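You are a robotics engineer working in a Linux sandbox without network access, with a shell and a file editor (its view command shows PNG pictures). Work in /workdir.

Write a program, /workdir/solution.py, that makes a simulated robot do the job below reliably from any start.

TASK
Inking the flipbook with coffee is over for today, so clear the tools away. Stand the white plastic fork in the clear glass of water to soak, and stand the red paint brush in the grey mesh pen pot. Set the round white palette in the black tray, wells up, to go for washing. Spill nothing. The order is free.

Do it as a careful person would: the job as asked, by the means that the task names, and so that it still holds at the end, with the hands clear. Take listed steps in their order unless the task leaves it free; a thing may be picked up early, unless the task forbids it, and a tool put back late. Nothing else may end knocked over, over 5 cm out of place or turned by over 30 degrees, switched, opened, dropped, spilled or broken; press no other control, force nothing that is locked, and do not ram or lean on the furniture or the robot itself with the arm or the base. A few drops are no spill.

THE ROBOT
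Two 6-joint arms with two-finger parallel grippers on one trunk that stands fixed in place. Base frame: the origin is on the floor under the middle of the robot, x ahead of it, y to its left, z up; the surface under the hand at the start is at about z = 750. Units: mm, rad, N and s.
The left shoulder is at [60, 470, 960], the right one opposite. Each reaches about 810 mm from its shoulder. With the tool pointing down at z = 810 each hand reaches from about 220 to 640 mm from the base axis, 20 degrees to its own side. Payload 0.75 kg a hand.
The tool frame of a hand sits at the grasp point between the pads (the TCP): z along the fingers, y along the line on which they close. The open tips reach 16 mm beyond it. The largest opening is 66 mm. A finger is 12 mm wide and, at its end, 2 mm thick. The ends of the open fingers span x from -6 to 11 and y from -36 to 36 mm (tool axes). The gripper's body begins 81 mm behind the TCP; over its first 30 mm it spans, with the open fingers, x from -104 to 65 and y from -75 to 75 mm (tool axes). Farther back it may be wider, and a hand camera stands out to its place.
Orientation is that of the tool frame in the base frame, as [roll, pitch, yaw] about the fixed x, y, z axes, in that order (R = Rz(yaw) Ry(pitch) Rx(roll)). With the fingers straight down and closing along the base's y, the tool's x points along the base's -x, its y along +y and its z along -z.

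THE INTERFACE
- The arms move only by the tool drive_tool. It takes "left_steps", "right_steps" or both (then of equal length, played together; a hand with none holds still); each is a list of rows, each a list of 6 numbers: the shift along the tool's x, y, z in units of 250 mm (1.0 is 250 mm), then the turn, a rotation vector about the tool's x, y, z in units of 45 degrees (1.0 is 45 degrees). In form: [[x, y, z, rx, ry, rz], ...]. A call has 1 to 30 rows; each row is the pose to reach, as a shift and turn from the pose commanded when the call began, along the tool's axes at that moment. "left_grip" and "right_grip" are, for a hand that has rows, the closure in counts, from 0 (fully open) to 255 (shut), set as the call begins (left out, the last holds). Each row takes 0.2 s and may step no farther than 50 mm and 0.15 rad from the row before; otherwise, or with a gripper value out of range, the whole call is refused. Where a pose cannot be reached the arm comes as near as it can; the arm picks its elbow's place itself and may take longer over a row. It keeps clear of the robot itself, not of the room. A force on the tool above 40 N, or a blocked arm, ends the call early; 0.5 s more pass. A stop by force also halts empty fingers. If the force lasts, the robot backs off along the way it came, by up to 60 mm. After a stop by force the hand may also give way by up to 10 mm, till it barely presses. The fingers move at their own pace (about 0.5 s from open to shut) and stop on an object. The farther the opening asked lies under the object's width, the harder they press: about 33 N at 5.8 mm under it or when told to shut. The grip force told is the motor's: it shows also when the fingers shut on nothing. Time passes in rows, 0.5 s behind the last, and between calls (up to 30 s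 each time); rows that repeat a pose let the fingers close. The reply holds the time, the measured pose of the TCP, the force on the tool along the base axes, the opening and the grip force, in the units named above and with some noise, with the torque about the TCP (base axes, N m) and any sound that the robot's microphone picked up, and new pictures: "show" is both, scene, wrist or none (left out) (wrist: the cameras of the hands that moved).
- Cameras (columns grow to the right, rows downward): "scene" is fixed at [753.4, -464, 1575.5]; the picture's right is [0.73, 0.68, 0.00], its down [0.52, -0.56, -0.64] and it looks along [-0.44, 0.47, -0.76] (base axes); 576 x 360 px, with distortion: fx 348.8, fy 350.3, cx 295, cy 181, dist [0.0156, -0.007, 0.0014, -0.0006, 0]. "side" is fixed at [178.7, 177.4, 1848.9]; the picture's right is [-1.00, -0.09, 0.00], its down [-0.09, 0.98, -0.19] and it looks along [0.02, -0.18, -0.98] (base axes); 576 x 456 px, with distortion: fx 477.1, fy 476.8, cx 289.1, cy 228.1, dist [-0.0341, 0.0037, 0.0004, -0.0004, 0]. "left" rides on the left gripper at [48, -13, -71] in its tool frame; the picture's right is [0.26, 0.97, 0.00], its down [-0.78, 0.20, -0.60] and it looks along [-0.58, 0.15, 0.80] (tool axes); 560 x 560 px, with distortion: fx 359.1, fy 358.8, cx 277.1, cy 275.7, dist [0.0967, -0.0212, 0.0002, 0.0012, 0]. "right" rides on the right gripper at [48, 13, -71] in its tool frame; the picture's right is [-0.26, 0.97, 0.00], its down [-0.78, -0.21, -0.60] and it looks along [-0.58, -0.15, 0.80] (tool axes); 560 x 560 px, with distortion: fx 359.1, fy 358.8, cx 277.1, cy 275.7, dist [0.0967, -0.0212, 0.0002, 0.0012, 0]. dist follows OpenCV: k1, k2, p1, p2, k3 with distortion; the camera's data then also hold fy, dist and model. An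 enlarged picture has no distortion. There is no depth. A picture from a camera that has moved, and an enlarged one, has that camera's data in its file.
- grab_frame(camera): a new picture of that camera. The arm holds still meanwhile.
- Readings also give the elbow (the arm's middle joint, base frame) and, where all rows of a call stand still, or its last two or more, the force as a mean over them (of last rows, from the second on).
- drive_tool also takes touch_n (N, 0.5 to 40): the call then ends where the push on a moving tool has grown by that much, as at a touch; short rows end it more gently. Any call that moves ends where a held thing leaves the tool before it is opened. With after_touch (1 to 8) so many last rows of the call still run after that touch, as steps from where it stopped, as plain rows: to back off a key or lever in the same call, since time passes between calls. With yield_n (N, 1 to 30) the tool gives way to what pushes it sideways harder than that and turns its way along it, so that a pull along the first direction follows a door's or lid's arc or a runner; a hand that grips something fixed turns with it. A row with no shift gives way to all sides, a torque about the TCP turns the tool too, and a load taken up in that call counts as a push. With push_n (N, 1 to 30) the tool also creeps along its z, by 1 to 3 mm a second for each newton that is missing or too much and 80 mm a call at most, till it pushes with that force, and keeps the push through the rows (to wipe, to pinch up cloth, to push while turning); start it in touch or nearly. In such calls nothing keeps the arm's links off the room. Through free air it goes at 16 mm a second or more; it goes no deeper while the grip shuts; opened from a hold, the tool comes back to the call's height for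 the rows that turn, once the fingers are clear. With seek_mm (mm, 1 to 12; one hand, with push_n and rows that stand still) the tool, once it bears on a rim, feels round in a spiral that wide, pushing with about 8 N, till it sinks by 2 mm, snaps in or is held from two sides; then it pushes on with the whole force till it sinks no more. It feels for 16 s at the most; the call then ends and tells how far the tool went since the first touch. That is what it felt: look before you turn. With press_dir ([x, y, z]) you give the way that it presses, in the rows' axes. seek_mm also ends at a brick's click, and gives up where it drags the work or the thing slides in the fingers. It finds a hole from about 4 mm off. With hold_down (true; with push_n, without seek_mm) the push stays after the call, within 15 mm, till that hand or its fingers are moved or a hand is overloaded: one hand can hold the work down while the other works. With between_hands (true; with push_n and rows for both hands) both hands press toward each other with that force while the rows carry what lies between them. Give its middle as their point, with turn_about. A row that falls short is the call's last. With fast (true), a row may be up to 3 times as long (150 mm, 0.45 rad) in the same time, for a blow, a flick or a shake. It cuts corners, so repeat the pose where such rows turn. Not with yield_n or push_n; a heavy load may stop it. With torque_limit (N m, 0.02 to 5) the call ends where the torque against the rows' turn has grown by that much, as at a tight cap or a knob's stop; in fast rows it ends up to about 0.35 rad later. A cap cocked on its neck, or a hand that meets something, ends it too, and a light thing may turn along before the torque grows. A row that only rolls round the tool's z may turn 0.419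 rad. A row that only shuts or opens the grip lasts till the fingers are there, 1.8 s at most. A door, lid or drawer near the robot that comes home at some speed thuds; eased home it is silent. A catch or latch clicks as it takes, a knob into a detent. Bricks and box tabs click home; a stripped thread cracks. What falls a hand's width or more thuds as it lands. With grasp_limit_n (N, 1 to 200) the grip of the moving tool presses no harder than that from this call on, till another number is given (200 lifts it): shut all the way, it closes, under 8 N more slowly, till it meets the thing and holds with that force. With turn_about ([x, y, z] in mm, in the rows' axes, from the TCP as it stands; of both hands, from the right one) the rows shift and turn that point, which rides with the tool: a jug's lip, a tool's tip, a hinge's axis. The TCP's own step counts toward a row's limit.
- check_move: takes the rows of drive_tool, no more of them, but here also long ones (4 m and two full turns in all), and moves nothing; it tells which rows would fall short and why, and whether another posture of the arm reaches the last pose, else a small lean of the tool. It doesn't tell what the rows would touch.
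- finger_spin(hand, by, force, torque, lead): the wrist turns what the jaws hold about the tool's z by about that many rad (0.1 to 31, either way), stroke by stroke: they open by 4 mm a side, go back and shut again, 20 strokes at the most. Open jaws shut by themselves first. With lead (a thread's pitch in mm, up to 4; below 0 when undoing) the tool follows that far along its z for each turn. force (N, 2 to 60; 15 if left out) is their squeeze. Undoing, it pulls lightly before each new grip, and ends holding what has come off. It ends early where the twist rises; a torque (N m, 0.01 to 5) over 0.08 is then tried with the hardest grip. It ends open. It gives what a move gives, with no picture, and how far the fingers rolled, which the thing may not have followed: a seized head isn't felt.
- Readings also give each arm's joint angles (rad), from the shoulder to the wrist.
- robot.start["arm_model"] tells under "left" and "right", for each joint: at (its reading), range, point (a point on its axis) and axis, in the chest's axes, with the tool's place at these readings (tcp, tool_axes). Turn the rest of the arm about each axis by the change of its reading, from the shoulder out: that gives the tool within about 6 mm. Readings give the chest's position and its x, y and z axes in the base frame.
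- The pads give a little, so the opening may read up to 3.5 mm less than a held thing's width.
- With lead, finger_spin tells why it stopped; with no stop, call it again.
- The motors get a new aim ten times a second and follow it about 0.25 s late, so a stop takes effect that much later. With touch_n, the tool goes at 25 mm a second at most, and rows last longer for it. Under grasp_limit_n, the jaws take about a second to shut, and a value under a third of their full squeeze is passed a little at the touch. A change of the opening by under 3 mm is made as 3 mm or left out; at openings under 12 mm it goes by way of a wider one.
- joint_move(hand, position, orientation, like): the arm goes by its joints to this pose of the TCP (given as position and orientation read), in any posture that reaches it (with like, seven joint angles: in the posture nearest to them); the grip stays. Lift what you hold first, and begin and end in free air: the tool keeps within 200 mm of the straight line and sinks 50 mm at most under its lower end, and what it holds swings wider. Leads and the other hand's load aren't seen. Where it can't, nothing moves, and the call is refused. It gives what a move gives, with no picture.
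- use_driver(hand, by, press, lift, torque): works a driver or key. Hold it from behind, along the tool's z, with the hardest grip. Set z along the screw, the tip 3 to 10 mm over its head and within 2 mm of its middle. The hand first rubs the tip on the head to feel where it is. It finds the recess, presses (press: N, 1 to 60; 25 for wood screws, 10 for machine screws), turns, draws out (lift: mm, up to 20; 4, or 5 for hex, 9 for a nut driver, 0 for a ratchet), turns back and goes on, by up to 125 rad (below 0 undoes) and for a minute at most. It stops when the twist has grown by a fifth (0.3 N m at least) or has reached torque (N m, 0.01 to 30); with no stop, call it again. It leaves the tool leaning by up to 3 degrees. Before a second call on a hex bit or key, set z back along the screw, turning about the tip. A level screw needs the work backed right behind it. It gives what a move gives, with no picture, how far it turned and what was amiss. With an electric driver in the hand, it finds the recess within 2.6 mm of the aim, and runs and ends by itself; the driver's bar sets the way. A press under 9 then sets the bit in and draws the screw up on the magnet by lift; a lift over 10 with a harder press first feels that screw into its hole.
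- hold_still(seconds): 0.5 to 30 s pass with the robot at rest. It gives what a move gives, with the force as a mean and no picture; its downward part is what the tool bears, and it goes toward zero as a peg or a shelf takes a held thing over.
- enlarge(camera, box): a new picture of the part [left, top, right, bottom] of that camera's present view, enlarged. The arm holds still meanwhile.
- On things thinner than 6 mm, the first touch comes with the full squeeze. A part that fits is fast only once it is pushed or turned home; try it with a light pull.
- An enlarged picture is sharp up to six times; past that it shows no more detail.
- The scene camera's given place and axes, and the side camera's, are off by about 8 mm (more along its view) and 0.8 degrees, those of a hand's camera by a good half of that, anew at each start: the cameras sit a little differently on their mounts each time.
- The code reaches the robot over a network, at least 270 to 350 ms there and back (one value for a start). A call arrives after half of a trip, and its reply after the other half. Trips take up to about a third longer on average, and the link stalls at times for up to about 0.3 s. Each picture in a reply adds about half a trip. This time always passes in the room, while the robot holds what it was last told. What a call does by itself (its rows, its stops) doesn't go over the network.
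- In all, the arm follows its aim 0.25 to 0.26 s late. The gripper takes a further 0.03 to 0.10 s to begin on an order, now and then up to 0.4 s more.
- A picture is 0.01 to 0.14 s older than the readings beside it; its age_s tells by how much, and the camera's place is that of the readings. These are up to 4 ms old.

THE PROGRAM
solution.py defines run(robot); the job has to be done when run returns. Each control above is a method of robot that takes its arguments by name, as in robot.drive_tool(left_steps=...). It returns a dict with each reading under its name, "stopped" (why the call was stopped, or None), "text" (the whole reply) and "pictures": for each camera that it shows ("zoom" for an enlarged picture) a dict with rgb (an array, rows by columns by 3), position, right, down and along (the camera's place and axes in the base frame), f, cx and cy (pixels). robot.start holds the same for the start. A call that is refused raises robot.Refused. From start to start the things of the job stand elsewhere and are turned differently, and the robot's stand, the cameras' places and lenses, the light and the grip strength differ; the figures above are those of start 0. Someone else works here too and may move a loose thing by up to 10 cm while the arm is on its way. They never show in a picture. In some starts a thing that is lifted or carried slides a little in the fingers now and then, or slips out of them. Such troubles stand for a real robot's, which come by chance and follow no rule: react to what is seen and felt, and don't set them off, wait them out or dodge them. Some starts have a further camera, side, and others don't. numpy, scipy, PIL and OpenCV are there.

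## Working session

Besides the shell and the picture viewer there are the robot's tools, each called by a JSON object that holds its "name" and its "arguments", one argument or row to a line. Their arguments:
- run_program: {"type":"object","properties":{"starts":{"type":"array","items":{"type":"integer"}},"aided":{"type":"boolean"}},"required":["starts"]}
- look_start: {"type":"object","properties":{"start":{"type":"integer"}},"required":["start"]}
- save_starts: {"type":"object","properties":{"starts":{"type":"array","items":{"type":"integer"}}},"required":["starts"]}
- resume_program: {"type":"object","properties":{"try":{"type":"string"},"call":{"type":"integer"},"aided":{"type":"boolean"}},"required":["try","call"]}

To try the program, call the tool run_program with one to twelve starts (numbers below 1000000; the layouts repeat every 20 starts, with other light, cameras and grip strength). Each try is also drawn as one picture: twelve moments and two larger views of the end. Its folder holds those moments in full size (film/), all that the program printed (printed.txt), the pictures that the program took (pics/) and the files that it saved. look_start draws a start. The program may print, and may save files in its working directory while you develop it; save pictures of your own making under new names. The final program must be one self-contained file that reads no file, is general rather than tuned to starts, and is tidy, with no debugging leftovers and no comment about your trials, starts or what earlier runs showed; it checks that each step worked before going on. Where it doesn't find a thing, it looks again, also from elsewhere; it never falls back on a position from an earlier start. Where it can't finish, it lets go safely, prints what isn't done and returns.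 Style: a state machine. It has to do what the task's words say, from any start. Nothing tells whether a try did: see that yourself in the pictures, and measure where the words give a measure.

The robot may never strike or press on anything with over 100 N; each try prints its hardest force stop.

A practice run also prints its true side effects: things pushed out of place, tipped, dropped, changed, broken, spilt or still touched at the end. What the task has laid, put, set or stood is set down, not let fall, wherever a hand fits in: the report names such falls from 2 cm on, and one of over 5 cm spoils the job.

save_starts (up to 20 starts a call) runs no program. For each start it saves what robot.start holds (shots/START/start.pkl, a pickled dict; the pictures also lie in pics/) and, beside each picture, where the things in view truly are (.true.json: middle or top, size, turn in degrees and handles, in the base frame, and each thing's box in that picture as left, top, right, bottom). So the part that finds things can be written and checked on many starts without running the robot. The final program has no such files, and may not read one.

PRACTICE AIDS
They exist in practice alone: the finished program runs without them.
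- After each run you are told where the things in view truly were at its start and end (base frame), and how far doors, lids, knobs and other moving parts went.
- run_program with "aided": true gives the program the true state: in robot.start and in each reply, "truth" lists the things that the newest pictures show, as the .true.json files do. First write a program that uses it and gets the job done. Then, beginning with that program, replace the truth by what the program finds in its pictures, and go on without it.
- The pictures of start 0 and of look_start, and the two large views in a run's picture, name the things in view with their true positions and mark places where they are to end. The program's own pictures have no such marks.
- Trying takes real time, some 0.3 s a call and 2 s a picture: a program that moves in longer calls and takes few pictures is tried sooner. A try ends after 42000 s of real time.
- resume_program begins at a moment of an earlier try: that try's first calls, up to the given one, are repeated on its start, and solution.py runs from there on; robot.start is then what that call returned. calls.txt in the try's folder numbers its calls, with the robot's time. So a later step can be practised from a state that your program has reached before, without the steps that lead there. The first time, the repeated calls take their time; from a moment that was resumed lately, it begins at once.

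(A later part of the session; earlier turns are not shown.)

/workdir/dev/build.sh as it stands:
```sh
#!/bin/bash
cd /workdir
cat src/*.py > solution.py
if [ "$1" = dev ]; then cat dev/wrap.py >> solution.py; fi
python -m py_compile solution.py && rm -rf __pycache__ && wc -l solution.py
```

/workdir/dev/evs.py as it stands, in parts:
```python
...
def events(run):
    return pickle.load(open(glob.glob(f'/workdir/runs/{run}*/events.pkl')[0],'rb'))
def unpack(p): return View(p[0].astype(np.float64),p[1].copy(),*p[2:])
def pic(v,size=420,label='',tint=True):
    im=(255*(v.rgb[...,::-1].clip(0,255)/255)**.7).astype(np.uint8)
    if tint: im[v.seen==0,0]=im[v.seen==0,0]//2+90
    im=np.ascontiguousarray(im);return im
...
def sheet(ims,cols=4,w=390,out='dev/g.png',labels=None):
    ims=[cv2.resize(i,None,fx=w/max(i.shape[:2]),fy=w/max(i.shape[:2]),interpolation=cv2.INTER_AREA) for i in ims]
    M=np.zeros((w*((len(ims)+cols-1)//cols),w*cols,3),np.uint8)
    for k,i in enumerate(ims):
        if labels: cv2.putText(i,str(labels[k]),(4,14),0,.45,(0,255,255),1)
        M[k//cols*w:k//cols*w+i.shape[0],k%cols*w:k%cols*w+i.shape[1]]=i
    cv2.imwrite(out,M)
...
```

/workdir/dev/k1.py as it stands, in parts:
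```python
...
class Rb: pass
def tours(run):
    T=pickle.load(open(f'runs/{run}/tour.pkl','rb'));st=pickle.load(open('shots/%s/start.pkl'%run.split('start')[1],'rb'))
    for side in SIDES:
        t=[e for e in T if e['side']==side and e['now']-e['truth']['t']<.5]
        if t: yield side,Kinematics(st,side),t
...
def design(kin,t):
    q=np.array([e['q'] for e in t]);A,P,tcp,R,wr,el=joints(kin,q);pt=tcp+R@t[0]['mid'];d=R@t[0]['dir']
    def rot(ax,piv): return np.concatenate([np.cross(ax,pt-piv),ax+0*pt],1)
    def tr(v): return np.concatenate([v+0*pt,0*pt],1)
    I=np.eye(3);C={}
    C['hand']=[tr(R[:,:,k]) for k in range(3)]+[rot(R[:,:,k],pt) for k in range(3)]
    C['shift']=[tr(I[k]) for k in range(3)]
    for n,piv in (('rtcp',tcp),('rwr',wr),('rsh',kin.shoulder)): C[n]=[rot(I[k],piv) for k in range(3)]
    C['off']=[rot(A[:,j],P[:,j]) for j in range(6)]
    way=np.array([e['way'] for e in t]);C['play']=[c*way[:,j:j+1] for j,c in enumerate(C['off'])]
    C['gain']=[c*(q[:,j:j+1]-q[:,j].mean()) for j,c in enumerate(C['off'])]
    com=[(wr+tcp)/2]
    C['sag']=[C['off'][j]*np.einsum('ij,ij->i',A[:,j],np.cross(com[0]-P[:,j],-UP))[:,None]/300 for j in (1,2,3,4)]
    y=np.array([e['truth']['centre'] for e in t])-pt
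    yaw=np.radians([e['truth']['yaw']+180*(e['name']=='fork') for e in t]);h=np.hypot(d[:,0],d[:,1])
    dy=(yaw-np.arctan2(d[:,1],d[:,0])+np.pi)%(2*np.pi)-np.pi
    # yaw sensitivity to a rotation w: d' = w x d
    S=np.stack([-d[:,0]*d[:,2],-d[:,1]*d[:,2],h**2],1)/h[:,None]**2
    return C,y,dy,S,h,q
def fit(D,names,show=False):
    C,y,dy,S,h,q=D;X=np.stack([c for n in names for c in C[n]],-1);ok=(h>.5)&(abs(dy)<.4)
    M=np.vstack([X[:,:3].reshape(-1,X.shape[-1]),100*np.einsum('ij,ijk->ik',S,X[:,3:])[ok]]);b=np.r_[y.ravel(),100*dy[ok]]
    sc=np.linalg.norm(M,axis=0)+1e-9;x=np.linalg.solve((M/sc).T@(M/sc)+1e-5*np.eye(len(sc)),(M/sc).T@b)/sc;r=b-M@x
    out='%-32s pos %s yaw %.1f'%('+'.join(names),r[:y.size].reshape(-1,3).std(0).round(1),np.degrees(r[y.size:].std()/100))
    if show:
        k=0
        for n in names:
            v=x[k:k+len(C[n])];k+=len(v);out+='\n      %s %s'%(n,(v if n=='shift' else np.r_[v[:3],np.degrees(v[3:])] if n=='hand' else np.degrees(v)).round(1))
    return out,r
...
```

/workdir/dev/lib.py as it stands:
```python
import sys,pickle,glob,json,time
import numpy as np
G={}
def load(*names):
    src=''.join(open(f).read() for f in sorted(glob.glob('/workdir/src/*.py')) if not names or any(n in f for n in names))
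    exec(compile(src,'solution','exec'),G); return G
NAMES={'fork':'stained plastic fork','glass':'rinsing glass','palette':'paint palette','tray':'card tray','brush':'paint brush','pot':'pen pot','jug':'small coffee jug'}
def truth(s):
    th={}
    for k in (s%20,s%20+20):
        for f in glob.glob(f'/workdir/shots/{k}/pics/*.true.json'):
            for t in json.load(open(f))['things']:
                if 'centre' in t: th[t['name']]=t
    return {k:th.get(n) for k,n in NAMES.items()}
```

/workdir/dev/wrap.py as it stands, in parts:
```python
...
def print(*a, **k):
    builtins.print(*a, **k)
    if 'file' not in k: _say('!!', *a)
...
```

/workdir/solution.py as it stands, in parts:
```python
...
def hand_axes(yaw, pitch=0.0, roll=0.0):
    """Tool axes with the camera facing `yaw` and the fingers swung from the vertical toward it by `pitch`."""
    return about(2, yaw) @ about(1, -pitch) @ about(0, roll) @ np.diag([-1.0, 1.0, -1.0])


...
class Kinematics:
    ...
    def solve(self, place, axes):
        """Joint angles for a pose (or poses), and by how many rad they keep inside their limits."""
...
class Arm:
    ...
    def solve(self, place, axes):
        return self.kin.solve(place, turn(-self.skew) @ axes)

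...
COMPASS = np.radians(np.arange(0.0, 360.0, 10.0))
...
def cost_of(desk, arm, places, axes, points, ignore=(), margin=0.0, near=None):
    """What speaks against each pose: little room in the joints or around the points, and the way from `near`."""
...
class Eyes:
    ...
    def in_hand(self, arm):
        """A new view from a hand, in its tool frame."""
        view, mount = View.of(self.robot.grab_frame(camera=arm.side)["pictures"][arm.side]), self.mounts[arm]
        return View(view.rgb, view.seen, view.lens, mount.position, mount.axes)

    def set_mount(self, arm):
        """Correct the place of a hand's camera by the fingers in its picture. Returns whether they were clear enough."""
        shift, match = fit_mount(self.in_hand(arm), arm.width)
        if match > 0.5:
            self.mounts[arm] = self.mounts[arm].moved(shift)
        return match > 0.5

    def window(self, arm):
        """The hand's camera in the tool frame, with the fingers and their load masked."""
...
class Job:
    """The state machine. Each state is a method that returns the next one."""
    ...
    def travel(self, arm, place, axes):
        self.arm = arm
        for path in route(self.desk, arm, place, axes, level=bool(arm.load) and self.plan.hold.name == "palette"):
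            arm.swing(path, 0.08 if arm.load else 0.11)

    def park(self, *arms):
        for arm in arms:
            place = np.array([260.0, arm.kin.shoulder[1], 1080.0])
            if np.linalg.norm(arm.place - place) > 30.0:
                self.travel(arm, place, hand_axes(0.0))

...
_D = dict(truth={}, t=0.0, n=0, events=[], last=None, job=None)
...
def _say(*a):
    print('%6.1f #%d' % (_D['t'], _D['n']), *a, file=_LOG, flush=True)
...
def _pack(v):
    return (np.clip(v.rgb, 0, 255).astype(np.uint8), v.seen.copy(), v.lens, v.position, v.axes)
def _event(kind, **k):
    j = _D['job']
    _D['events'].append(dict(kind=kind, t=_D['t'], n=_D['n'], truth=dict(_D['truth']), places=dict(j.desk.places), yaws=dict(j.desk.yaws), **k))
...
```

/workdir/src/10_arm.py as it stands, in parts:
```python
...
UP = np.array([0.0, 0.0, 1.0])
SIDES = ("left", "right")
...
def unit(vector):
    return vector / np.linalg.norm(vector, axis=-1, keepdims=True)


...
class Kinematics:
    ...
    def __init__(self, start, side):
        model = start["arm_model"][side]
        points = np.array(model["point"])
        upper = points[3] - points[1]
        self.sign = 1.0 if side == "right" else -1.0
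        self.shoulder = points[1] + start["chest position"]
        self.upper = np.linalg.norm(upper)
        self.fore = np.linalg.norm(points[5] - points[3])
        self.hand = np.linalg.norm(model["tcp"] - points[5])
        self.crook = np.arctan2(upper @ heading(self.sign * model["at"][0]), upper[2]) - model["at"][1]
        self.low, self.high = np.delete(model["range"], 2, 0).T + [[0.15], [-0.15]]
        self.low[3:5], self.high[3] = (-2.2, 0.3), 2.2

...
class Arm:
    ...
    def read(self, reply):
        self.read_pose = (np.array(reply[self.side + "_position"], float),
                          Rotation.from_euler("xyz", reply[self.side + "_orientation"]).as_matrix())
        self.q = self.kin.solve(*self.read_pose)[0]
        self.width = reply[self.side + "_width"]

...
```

```bash
cd /workdir; cat dev/evs.py; ls runs | tail -30; cat > dev/k2.py <<'EOF'
from k1 import *
for run in ('017_start8','017_start15'):
    for side,kin,t in tours(run):
        D=design(kin,t);print(run,side,len(t),'skew',np.degrees(t[0]['skew']).round(1))
        for names in (['hand','off'],['hand','off','shift'],['hand','off','shift','sag'],['hand','off','shift','sag','play']):
            print('  ',fit(D,names,True)[0])
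EOF
PYTHONPATH=dev:. python dev/k2.py
```

```text
from lib import *
g=load(); globals().update(g)
np.set_printoptions(precision=2,suppress=True,linewidth=200)
def events(run):
    return pickle.load(open(glob.glob(f'/workdir/runs/{run}*/events.pkl')[0],'rb'))
def unpack(p): return View(p[0].astype(np.float64),p[1].copy(),*p[2:])
def pic(v,size=420,label='',tint=True):
    im=(255*(v.rgb[...,::-1].clip(0,255)/255)**.7).astype(np.uint8)
    if tint: im[v.seen==0,0]=im[v.seen==0,0]//2+90
    im=np.ascontiguousarray(im);return im
def mark(im,v,P,col=(0,255,0),r=1):
    for u in v.pixels(np.asarray(P,float)).reshape(-1,2):
        if np.abs(u).max()<5000: cv2.circle(im,(int(round(u[0])),int(round(u[1]))),r,col,-1)
def sheet(ims,cols=4,w=390,out='dev/g.png',labels=None):
    ims=[cv2.resize(i,None,fx=w/max(i.shape[:2]),fy=w/max(i.shape[:2]),interpolation=cv2.INTER_AREA) for i in ims]
    M=np.zeros((w*((len(ims)+cols-1)//cols),w*cols,3),np.uint8)
    for k,i in enumerate(ims):
        if labels: cv2.putText(i,str(labels[k]),(4,14),0,.45,(0,255,255),1)
        M[k//cols*w:k//cols*w+i.shape[0],k%cols*w:k%cols*w+i.shape[1]]=i
    cv2.imwrite(out,M)
def tpose(e,n):
    t=e['truth'][n];c=np.array([*t['centre'][:2],750.])
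    if n=='jug': c+=[-6,14,0]
    return c,np.radians(t['yaw']+180*(n=='fork')+90*(n=='tray'))*(n in STICKS or n in('tray','jug'))
def eyes_of(e):
    y=Eyes.__new__(Eyes);y.desk=Desk();y.desk.places=dict(e['places']);y.desk.yaws=dict(e['yaws']);y.desk.standing=dict(e.get('standing',{}))
    y.sure=set(e.get('sure',()));y.errors={c:dict(v) for c,v in e.get('errors',{}).items()};y.reports={c:dict(e.get('reports',{}).get(c,{})) for c in y.errors};y.latest=set();y.lost=set(e.get('lost',()));return y
010_start1
010_start10
010_start2
010_start3
010_start5
010_start6
010_start7
010_start8
010_start9
011_start4
012_start2
013_start1
013_start2
013_start3
013_start5
014_start19
014_start32
014_start33
014_start5
015_start0
015_start4
015_start6
015_start7
016_start15
016_start5
016_start8
016_start9
017_start15
017_start8
017_start9Traceback (most recent call last):
  File "/workdir/dev/k2.py", line 1, in <module>
    from k1 import *
  File "/workdir/dev/k1.py", line 1, in <module>
    from evs import *
  File "/workdir/dev/evs.py", line 2, in <module>
    g=load(); globals().update(g)
  File "/workdir/dev/lib.py", line 6, in load
    exec(compile(src,'solution','exec'),G); return G
    ~~~~^^^^^^^^^^^^^^^^^^^^^^^^^^^^^^^^^^
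  File "solution", line 3, in <module>
ModuleNotFoundError: No module named 'cv2'
```

```bash
cd /workdir && cat dev/lib.py; echo $PYTHONPATH; python dev/k2.py
```

```text
import sys,pickle,glob,json,time
import numpy as np
G={}
def load(*names):
    src=''.join(open(f).read() for f in sorted(glob.glob('/workdir/src/*.py')) if not names or any(n in f for n in names))
    exec(compile(src,'solution','exec'),G); return G
NAMES={'fork':'stained plastic fork','glass':'rinsing glass','palette':'paint palette','tray':'card tray','brush':'paint brush','pot':'pen pot','jug':'small coffee jug'}
def truth(s):
    th={}
    for k in (s%20,s%20+20):
        for f in glob.glob(f'/workdir/shots/{k}/pics/*.true.json'):
            for t in json.load(open(f))['things']:
                if 'centre' in t: th[t['name']]=t
    return {k:th.get(n) for k,n in NAMES.items()}
017_start8 left 71 skew [-1.8  2.1  4.5]
   hand+off                         pos [0.4 0.5 0.5] yaw 0.3
      hand [ -4.3   1.4  -2.3 -11.3  -0.8  -0.8]
      off [-0.7  0.  -0.1  1.4  0.4  0.9]
   hand+off+shift                   pos [0.3 0.3 0.5] yaw 0.3
      hand [ -4.3   1.5  -2.1 -12.   -0.7  -0.8]
      off [-0.5  0.   0.   1.5  0.4  1. ]
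      shift [1.5 1.3 0.7]
   hand+off+shift+sag               pos [0.3 0.3 0.5] yaw 0.3
      hand [ -4.3   1.5  -2.3 -11.9  -0.7  -0.8]
      off [-0.5  0.1  0.1  1.5  0.4  1. ]
      shift [1.5 1.3 0.7]
      sag [-0.  -0.1 -0.2  0.2]
   hand+off+shift+sag+play          pos [0.3 0.3 0.5] yaw 0.3
      hand [ -4.3   1.5  -2.2 -11.9  -0.7  -0.8]
      off [-0.5  0.1  0.1  1.5  0.4  1. ]
      shift [1.4 1.4 0.9]
      sag [-0.  -0.1 -0.2  0.2]
      play [-0. -0.  0. -0. -0. -0.]
017_start8 right 71 skew [ 1.8 -0.8 -1.8]
   hand+off                         pos [0.8 1.5 0.9] yaw 0.3
      hand [-10.4   0.3   0.3  -1.1   1.   -0.2]
      off [-0.1 -0.5  1.   1.3 -1.7 -0.3]
   hand+off+shift                   pos [0.4 0.4 0.4] yaw 0.3
      hand [-10.4   0.2   2.   -1.4   0.9  -0.3]
      off [-0.3 -0.1  0.1  1.2 -1.8 -0.3]
      shift [-5.4 -1.5  0.1]
   hand+off+shift+sag               pos [0.3 0.4 0.4] yaw 0.3
      hand [-10.4   0.2   1.3  -1.5   0.8  -0.3]
      off [-0.3  0.1  0.1  1.2 -1.7 -0.3]
      shift [-5.4 -1.5 -0.3]
      sag [-0.1 -0.  -0.4 -0.7]
   hand+off+shift+sag+play          pos [0.3 0.3 0.4] yaw 0.3
      hand [-10.4   0.2   1.4  -1.5   0.9  -0.3]
      off [-0.3  0.1  0.1  1.2 -1.7 -0.3]
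      shift [-5.3 -1.5 -0.4]
      sag [-0.1  0.  -0.5 -0.9]
      play [ 0.  0. -0. -0. -0.  0.]
017_start15 left 71 skew [ 1.1 -0.5 -0.4]
   hand+off                         pos [0.6 0.4 0.7] yaw 0.3
      hand [-2.6  0.8 -0.8  7.4  1.  -0.5]
      off [ 0.5  0.2 -0.1 -1.5 -0.1  0.6]
   hand+off+shift                   pos [0.4 0.4 0.6] yaw 0.3
      hand [-2.6  0.7 -1.5  7.   1.  -0.5]
      off [ 0.4  0.1  0.1 -1.5  0.   0.5]
      shift [ 0.2 -1.8 -0. ]
   hand+off+shift+sag               pos [0.3 0.4 0.6] yaw 0.3
      hand [-2.6  0.7 -1.4  7.   1.  -0.5]
      off [ 0.4  0.1 -0.1 -1.5 -0.   0.6]
      shift [ 0.2 -1.8 -0. ]
      sag [ 0.   0.2  0.1 -0.4]
   hand+off+shift+sag+play          pos [0.3 0.4 0.6] yaw 0.3
      hand [-2.6  0.7 -1.4  7.   1.  -0.5]
      off [ 0.4  0.1 -0.1 -1.5 -0.   0.6]
      shift [ 0.1 -1.7 -0.1]
      sag [-0.   0.2  0.  -0.5]
      play [-0.  0.  0. -0. -0. -0.]
017_start15 right 71 skew [ 1.3 -0.9 -0.2]
   hand+off                         pos [0.9 1.5 1. ] yaw 0.5
      hand [-8.1 -0.2  0.1  0.2  1.4  0. ]
      off [ 0.4 -0.2  0.4  0.  -1.2  0.1]
   hand+off+shift                   pos [0.4 0.3 0.5] yaw 0.3
      hand [-8.1  0.   1.4 -0.4  1.  -0.1]
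      off [-0.1  0.1 -0.6 -0.2 -1.2 -0.1]
      shift [-6.6  1.2 -1.5]
   hand+off+shift+sag               pos [0.4 0.3 0.5] yaw 0.3
      hand [-8.1  0.   1.5 -0.4  1.1 -0.1]
      off [-0.1  0.2 -0.5 -0.2 -1.1 -0.1]
      shift [-6.6  1.2 -1.3]
      sag [-0.  -0.   0.2  0.1]
   hand+off+shift+sag+play          pos [0.4 0.3 0.5] yaw 0.3
      hand [-8.1  0.   1.6 -0.4  1.1 -0.1]
      off [-0.1  0.2 -0.6 -0.2 -1.1 -0.1]
      shift [-6.7  1.1 -1.2]
      sag [-0.  -0.   0.4  0.2]
      play [-0.  0.  0.  0.  0. -0.]
```

```bash
cd /workdir && cat dev/lg.sh; ls runs/017_start9; cut -c1-190 runs/017_start9/log.txt | grep -v "   see\|SEARCH" | head -120
```

```text
#!/bin/bash
# usage: lg.sh RUN [pattern]
for d in /workdir/runs/$1*; do echo "== $(basename $d)"; grep -E "${2:-mount|skews|pin |touch|shut w|inhand (carry|stand|set|lay)|TRUTH|GRASP|END|!!|STOP}" $d/log.txt | grep -v "is in the" | sed -e 's/ #[0-9]* */ /' -e 's/true-model//' -e 's/array//g' -e 's/  */ /g' -e 's/relay False//' -e 's/age 0//' -e 's/; the commanded pose is now the measured one//' | cut -c1-${3:-130}; done
calls.txt
events.pkl
film
film.png
log.txt
pics
printed.txt
solution.py
tour.pkl
   0.0 #0 SURVEY 
  18.4 #12 CALIBRATE 
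  55.3 #14    mount [ 4.8 -2.2 -9.2] 0.85
  61.1 #16    mount [-1.5 -1.5 -1.5] 0.84
 136.6 #39    skews {'left': array([ 2.1, -0.6,  1.4]), 'right': array([-0.2, -2.1,  1.8])} misfit 2.3 [100, 94, 90, 86] [-0.4 -4.8]
 189.7 #52 SURVEY 
 257.1 #74 APPROACH fork left cost 2.1 pitch 12 twist 0 relay False L124.0
 285.2 #84    pin True [7. 7.] for(4,-6/1)
 291.5 #89    pin True [-1.  4.] for(3,-2/1)
 291.5 #89 GRASP fork left cost 1.5 pitch 12 twist 0 relay False L124.0
 302.3 #97    touch dz 2.9 xy [ 1.1 -1.5] F [-6.7  5.7 11.9]
 305.3 #99    shut w 11.2
 305.3 #100    inhand shut fork true-model [-3.   2.6 -1.7] tilt 0 model 0 yaw 92.0 age 0
 434.5 #134    STOP stopped in row 9 (left hand): the held thing left the tool; the commanded pose is now the measured one None [395.9, 337.6, 969.3] [-2.  -0.1 -0.8] w 0.0
 434.5 #134 !! In 'carry_stick': the left arm stopped: stopped in row 9 (left hand): the held thing left the tool; the commanded pose is now the measured one.
 434.5 #134 RECOVER 
 441.1 #138 SURVEY 
 463.3 #149 APPROACH brush right cost 2.1 pitch -4 twist 0 relay False L124.0
 493.2 #160    pin True [ 1. -4.] bru(7,2/-0)
 497.2 #163    pin True [1. 0.] bru(8,2/-0)
 497.2 #163 GRASP brush right cost 2.1 pitch -4 twist 0 relay False L124.0
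 505.8 #169    touch dz 0.6 xy [ 0.2 -0.6] F [-2.5 -1.7 18. ]
 508.8 #171    shut w 5.5
 508.8 #172    inhand shut brush true-model [-5.5 -2.6 -0.2] tilt 0 model 0 yaw -127.0 age 0
 514.4 #175    STOP stopped in row 5 (right hand): the held thing left the tool; the commanded pose is now the measured one None [462.6, -254.7, 845.1] [-8.1 -3.3 -0.5] w 0.0
 514.4 #175 !! In 'carry_stick': the right arm stopped: stopped in row 5 (right hand): the held thing left the tool; the commanded pose is now the measured one.
 514.4 #175 RECOVER 
 521.7 #179 SURVEY 
 543.8 #191 APPROACH brush right cost 2.4 pitch -4 twist 0 relay False L124.0
 568.5 #201    pin True [ 1. -4.] bru(7,3/-0)
 572.5 #204    pin True [0. 0.] bru(7,3/-0)
 572.5 #204 GRASP brush right cost 2.5 pitch -4 twist 0 relay False L116.0
 581.1 #210    touch dz 0.7 xy [ 0.6 -0.3] F [ 1.4 -0.5 16. ]
 584.1 #212    shut w 6.1
 584.1 #213    inhand shut brush true-model [-6.3 -3.5 -0.2] tilt 1 model 0 yaw -128.0 age 0
 901.8 #297    inhand carry_stick brush true-model [ -7.7 -22.4 -29.8] tilt 47 model 42 yaw -103.0 age 0
 901.8 #297 CARRY_STICK w 4.4
 909.2 #303 !! In 'carry_stick': the brush is not between the fingers.
 909.2 #303 RECOVER 
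 925.4 #307 SURVEY 
 949.9 #319 APPROACH fork left cost 3.4 pitch 36 twist 0 relay False L124.0
 988.6 #332    pin True [-18.  10.] for(-11,2/3)
 995.0 #337    pin True [-9.  3.] for(-20,5/3)
 995.0 #337 GRASP fork left cost 3.3 pitch 36 twist 0 relay False L124.0
1004.5 #344    touch dz -2.5 xy [ 3.1 -2.2] F [-7.7  7.4 22. ]
1007.5 #346    shut w 11.8
1007.5 #347    inhand shut fork true-model [24.5 -6.4  9.8] tilt 173 model 0 yaw -169.0 age 0
1037.0 #354    STOP stopped in row 30 (left hand): the held thing left the tool; the commanded pose is now the measured one None [489.0, 174.3, 931.3] [ 3.1 -2.3  0.5] w 0.0
1037.0 #354 !! In 'carry_stick': the left arm stopped: stopped in row 30 (left hand): the held thing left the tool; the commanded pose is now the measured one.
1037.0 #354 RECOVER 
1044.4 #358 SURVEY 
1086.3 #373    standing fork None ([593.0, 239.0, 756.0], 0)
1095.0 #375    standing fork None ([593.0, 239.0, 756.0], 0)
1105.2 #377    standing fork None ([593.0, 239.0, 756.0], 0)
1148.7 #385 SURVEY 
1241.7 #409 SURVEY 
1333.0 #433 SURVEY 
1370.0 #446 APPROACH brush right cost 5.5 pitch -12 twist 0 relay True L45.0
1411.7 #457 APPROACH brush right cost 5.6 pitch -12 twist 0 relay True L45.0
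1438.3 #467    pin True [26. -1.] bru(20,-9/1)
1442.5 #470    pin True [-5.  2.] bru(15,-7/-1)
1442.5 #470 GRASP brush right cost 5.7 pitch -12 twist 0 relay True L45.0
1451.0 #476    touch dz 1.9 xy [0.9 1.2] F [ 7.8  5.8 17.3]
1454.0 #478    shut w 3.2
1454.0 #479    inhand shut brush true-model [-15.6   6.4  -2.1] tilt 179 model 0 yaw -8.0 age 0
1456.9 #481    inhand lay_aside brush true-model [-15.3   6.9  -1.8] tilt 179 model 0 yaw -9.0 age 0
1456.9 #481 LAY_ASIDE w 3.2
1468.3 #485    inhand set_down brush true-model [-9.  15.4 -4. ] tilt 179 model 0 yaw -59.0 age 0
1468.3 #485 SET_DOWN w 3.0
1475.2 #490    touch dz 3.2 xy [2.6 0.9] F [-11.6  -2.7  10.5]
1488.0 #496 SURVEY 
1523.9 #510 APPROACH brush right cost 1.1 pitch 12 twist 0 relay False L124.0
1554.7 #520    pin True [-1. -8.] bru(-3,1/-1)
1558.6 #523    pin True [0. 0.] bru(-3,1/-1)
1558.6 #523 GRASP brush right cost 1.1 pitch 12 twist 0 relay False L124.0
1567.0 #529    touch dz 0.1 xy [-0.3 -1. ] F [-6.1 -2.7 16.3]
1570.0 #531    shut w 5.5
1570.0 #532    inhand shut brush true-model [ 4.9 -2.   0.5] tilt 180 model 0 yaw -60.0 age 0
1932.8 #627    inhand carry_stick brush true-model [ -6.6  -6.8 -33.8] tilt 106 model 74 yaw -116.0 age 0
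1932.8 #627 CARRY_STICK w 4.2
1941.3 #634 !! In 'carry_stick': the brush is not between the fingers.
1941.3 #634 RECOVER 
1960.3 #638 SURVEY 
1987.4 #650 APPROACH brush right cost 2.2 pitch 28 twist 0 relay False L124.0
2016.9 #660    pin True [ 3. -4.] bru(-1,-3/-1)
2020.8 #663    pin True [-2.  1.] bru(-3,-2/-1)
2020.8 #663 GRASP brush right cost 2.4 pitch 28 twist 0 relay False L124.0
2030.4 #670    touch dz -1.1 xy [0.3 1.5] F [ -6.6 -10.9  14.2]
2033.4 #672    shut w 5.3
2033.4 #673    inhand shut brush true-model [3.6 1.2 0.2] tilt 90 model 0 yaw -44.0 age 0
2290.2 #744    inhand carry_stick brush true-model [-15.3   1.1 -17.5] tilt 99 model 61 yaw -157.0 age 0
2290.2 #744 CARRY_STICK w 4.4
2296.4 #750 !! In 'carry_stick': the brush is not between the fingers.
2296.4 #750 RECOVER 
2314.4 #754 SURVEY 
2360.2 #769    standing brush None ([194.0, -254.0, 846.0], 45)
2370.4 #771    standing brush None ([194.0, -254.0, 846.0], 45)
2379.6 #773    standing brush None ([194.0, -254.0, 846.0], 45)
2417.1 #781 SURVEY 
2487.8 #801 SURVEY 
2573.0 #824 SURVEY 
2607.3 #837 APPROACH fork right cost 6.0 pitch -12 twist 0 relay True L90.0
2642.8 #845 SURVEY 
2677.6 #859    standing fork None ([593.0, 239.0, 756.0], 0)
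2701.3 #864    standing fork None ([593.0, 239.0, 756.0], 0)
2727.2 #869    standing fork None ([593.0, 239.0, 756.0], 0)
2776.1 #879 SURVEY 
2846.2 #900 SURVEY 
2937.5 #923 SURVEY 
2984.6 #939 SURVEY 
3025.3 #954 SURVEY 
3058.5 #968    standing brush None ([187.0, -261.0, 845.0], 45)
3067.4 #970    standing brush None ([187.0, -261.0, 845.0], 45)
3076.3 #972    standing brush None ([187.0, -261.0, 845.0], 45)
3076.3 #972 REVIEW 
3076.3 #972 FINISH 
3086.6 #973 !! Not done: the fork is not in the glass.
3086.6 #973 !! Not done: the brush is not in the pot.
3086.6 #973 !! Not done: the palette is not in the tray.
3086.6 #973 END pics 349 cpu 612
```

```bash
cd /workdir && python - <<'EOF'
import re
s=open('dev/k1.py').read()
s=s.replace("    com=[(wr+tcp)/2]","    C['len']=[tr(unit(el-kin.shoulder)),tr(unit(wr-el))]\n    C['rad']=[tr(unit((wr-kin.shoulder)*[1,1,0])),tr(unit(np.cross(UP,wr-kin.shoulder)))]\n    com=[(wr+tcp)/2]")
s=s.replace("v if n=='shift' else","v if n in('shift','len','rad') else")
open('dev/k1.py','w').write(s)
EOF
cat > dev/k2.py <<'EOF'
from k1 import *
for run in ('017_start8','017_start15','016_start8','016_start15','016_start5'):
  try:
    for side,kin,t in tours(run):
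        D=design(kin,t);print(run,side,len(t),'skew',np.degrees(t[0]['skew']).round(1), 'qstd',D[5].std(0))
        for names in (['hand','off','len'],['hand','off','rad'],['hand','off','shift','len','rad','rsh']):
            print('  ',fit(D,names,len(names)>4)[0])
  except Exception as e: print(run,repr(e))
st=pickle.load(open('shots/8/start.pkl','rb'))
for side in SIDES: print(st['arm_model'][side]['point'],st['arm_model'][side]['tcp'],st['chest position'])
EOF
python dev/k2.py
```

```text
017_start8 left 71 skew [-1.8  2.1  4.5] qstd [0.27 0.32 0.41 0.46 0.39 1.52]
   hand+off+len                     pos [0.5 0.5 0.5] yaw 0.3
   hand+off+rad                     pos [0.4 0.5 0.5] yaw 0.3
   hand+off+shift+len+rad+rsh       pos [0.3 0.3 0.4] yaw 0.3
      hand [ -4.3   1.5  -2.2 -11.9  -0.7  -0.8]
      off [-0.2 -0.  -0.   1.5  0.4  1. ]
      shift [1.6 1.1 0.7]
      len [-0.1 -0.1]
      rad [-0.1 -0.1]
      rsh [-0.1  0.1  0.2]
017_start8 right 71 skew [ 1.8 -0.8 -1.8] qstd [0.33 0.27 0.39 0.4  0.38 1.76]
   hand+off+len                     pos [0.8 1.4 0.6] yaw 0.3
   hand+off+rad                     pos [0.7 1.4 0.4] yaw 0.3
   hand+off+shift+len+rad+rsh       pos [0.4 0.4 0.4] yaw 0.3
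      hand [-10.4   0.2   2.   -1.5   0.9  -0.3]
      off [-0.2 -0.   0.2  1.2 -1.8 -0.3]
      shift [-5.4 -1.6  0.4]
      len [-0.3 -0.2]
      rad [0.5 0.2]
      rsh [ 0.1 -0.1 -0.2]
017_start15 left 71 skew [ 1.1 -0.5 -0.4] qstd [0.34 0.35 0.48 0.49 0.36 1.64]
   hand+off+len                     pos [0.5 0.5 0.6] yaw 0.3
   hand+off+rad                     pos [0.6 0.4 0.6] yaw 0.3
   hand+off+shift+len+rad+rsh       pos [0.3 0.3 0.4] yaw 0.3
      hand [-2.6  0.8 -1.4  7.2  1.1 -0.5]
      off [ 0.2  0.3  0.1 -1.5 -0.1  0.6]
      shift [ 0.1 -1.8 -0.3]
      len [-0.2 -0.4]
      rad [ 0.3 -0.1]
      rsh [ 0.  -0.4 -0.2]
017_start15 right 71 skew [ 1.3 -0.9 -0.2] qstd [0.31 0.3  0.39 0.47 0.33 1.65]
   hand+off+len                     pos [0.9 1.4 0.8] yaw 0.4
   hand+off+rad                     pos [0.8 1.5 0.6] yaw 0.4
   hand+off+shift+len+rad+rsh       pos [0.3 0.3 0.3] yaw 0.3
      hand [-8.1  0.1  1.4 -0.4  1.1 -0.1]
      off [-0.1 -0.1 -0.6 -0.2 -1.2 -0.1]
      shift [-6.7  1.2 -1.1]
      len [-0.1  0.2]
      rad [-0.2  0.2]
      rsh [-0.   0.3 -0.1]
016_start8 FileNotFoundError(2, 'No such file or directory')
016_start15 FileNotFoundError(2, 'No such file or directory')
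016_start5 FileNotFoundError(2, 'No such file or directory')
[[60.0, 470.0, -48.1], [60.0, 470.0, 0.0], [60.0, 470.0, 0.0], [134.6, 337.3, 265.3], [231.1, 165.7, 300.9], [279.3, 80.0, 318.7], [278.6, 81.3, 214.0]] [278.1, 82.4, 119.0] [-0.1, -0.1, 960.0]
[[60.0, -470.0, -48.0], [60.0, -470.0, 0.0], [60.0, -470.0, 0.0], [120.7, -365.2, 280.9], [220.1, -193.3, 305.0], [269.9, -107.4, 317.1], [269.1, -108.5, 212.3]] [268.6, -109.4, 117.3] [-0.1, -0.1, 960.0]
```

```bash
cd /workdir && cat > dev/c0.py <<'EOF'
from evs import *
ims=[];L=[]
for run in ('017_start8','017_start15','015_start0'):
    for e in events(run):
        if e['kind']=='calib':
            for s in e['sights']:
                v=unpack(s[1]);im=pic(v);ims.append(im);L.append(run+s[0])
sheet(ims[:12],4,390,labels=L)
EOF
python dev/c0.py
```

```text
(no output)
```

View /workdir/dev/g.png

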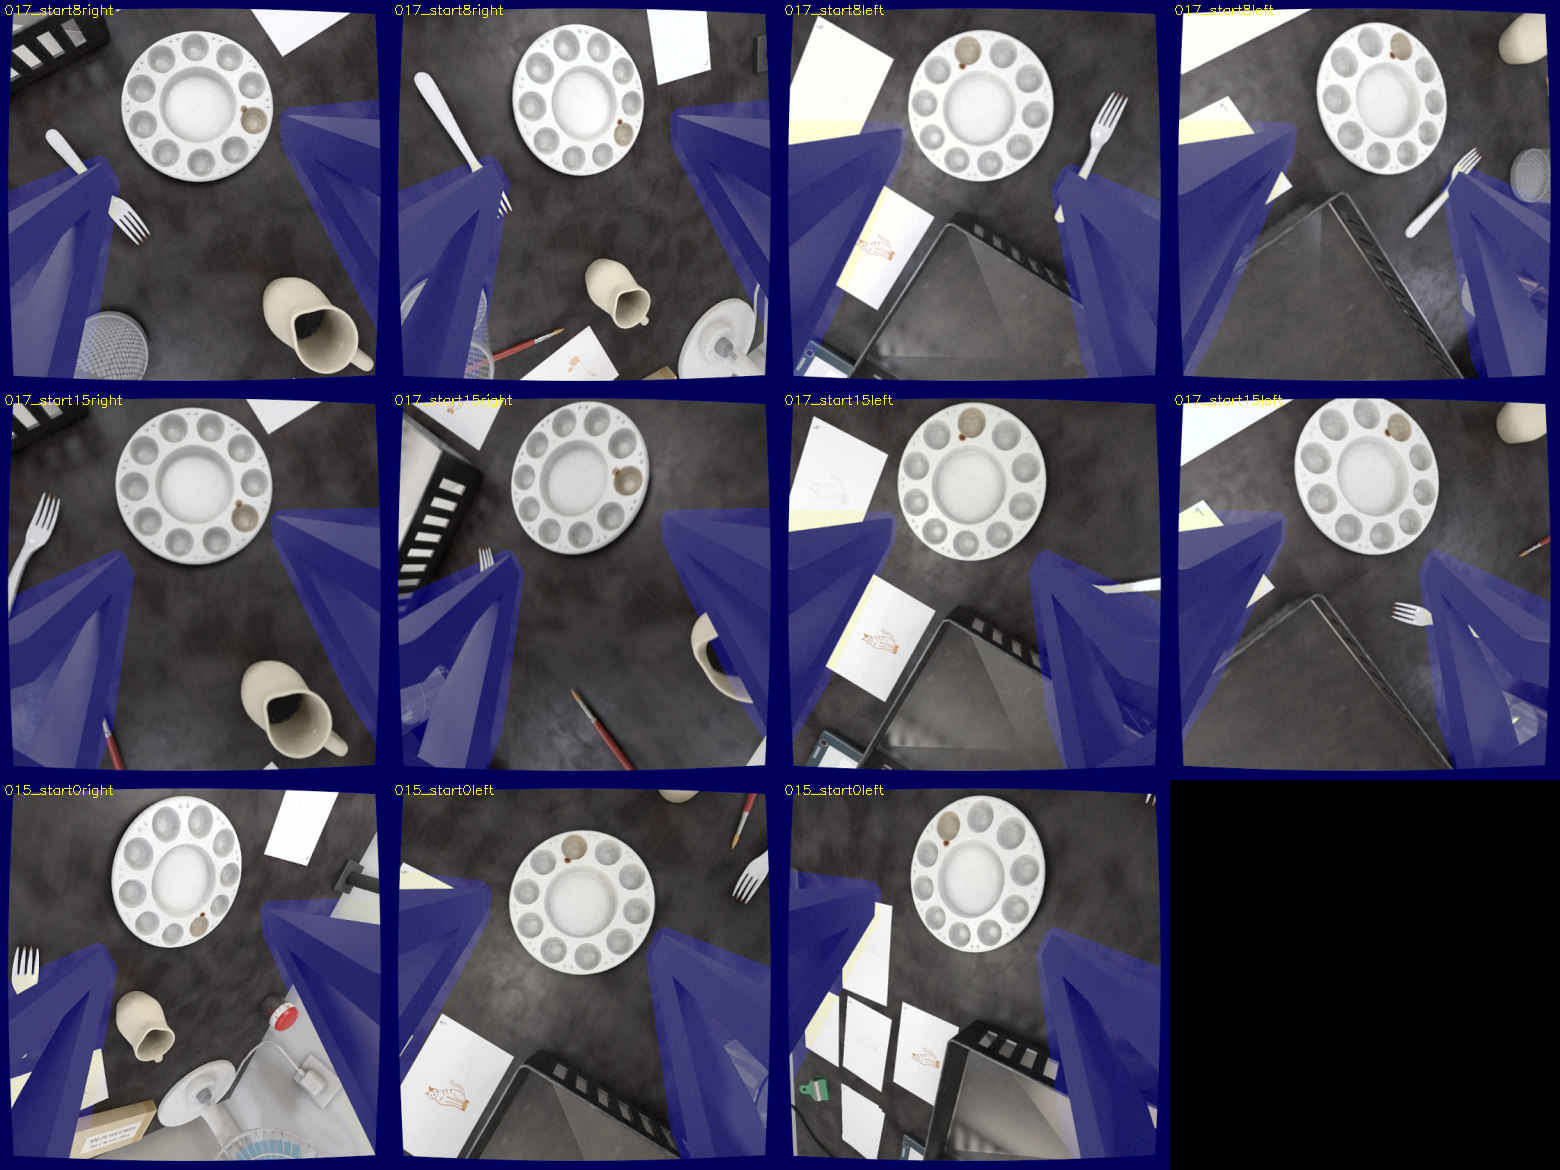

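```bash
cd /workdir
cat > dev/x18.py <<'EOF'

def _calib(self):
    for arm in self.arms:
        for yaw in (0.0, -0.4, 0.4):
            self.travel(arm, np.array([310.0, 0.9 * arm.kin.shoulder[1], 1080.0]), hand_axes(yaw, np.radians(50)))
            if self.eyes.set_mount(arm):
                _event('wall', side=arm.side, width=arm.width, view=_pack(self.eyes.in_hand(arm)))
                break
    out = []
    for arm in self.arms[::-1]:
        self.park(*(o for o in self.arms if o is not arm))
        qs = []
        target = self.desk.places['palette']
        sight = self.eyes.sight(arm)
        for k in range(12):
            yaw, pitch, roll = np.meshgrid(COMPASS[::2], np.radians(np.arange(-60, 41, 12)), np.radians([-30, -15, 0, 15, 30]))
            axes = hand_axes(yaw.ravel(), pitch.ravel(), roll.ravel())
            axes = axes[(axes @ sight[1])[:, 2] < -0.75]
            rays = axes @ sight[1]
            places = target - 320 * rays - axes @ sight[0]
            cost = cost_of(self.desk, arm, places, axes, arm.outline, (), 25.0) + 2 * (1 + rays[:, 2])
            cost[places[:, 2] > 1100.0] = np.inf
            q = arm.solve(places, axes)[0]
            for p in qs:
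                cost += 6 * np.exp(-np.linalg.norm(q - p, axis=1) / 0.9)
            i = cost.argmin()
            self.travel(arm, places[i], axes[i])
            qs.append(q[i])
            v = self.eyes.in_hand(arm)
            v.seen &= self.eyes.window(arm).seen
            out.append(dict(side=arm.side, q=arm.q, pose=arm.read_pose, view=_pack(v), truth=dict(_D['truth']), way=arm.way))
            _say(arm.side, k, q[i], '%.1f' % cost[i])
    pickle.dump(out, open('cal.pkl', 'wb'))
Job.calibrate = _calib
EOF
dev/build.sh dev && cat dev/x18.py >> solution.py
```

```text
1497 solution.py
```

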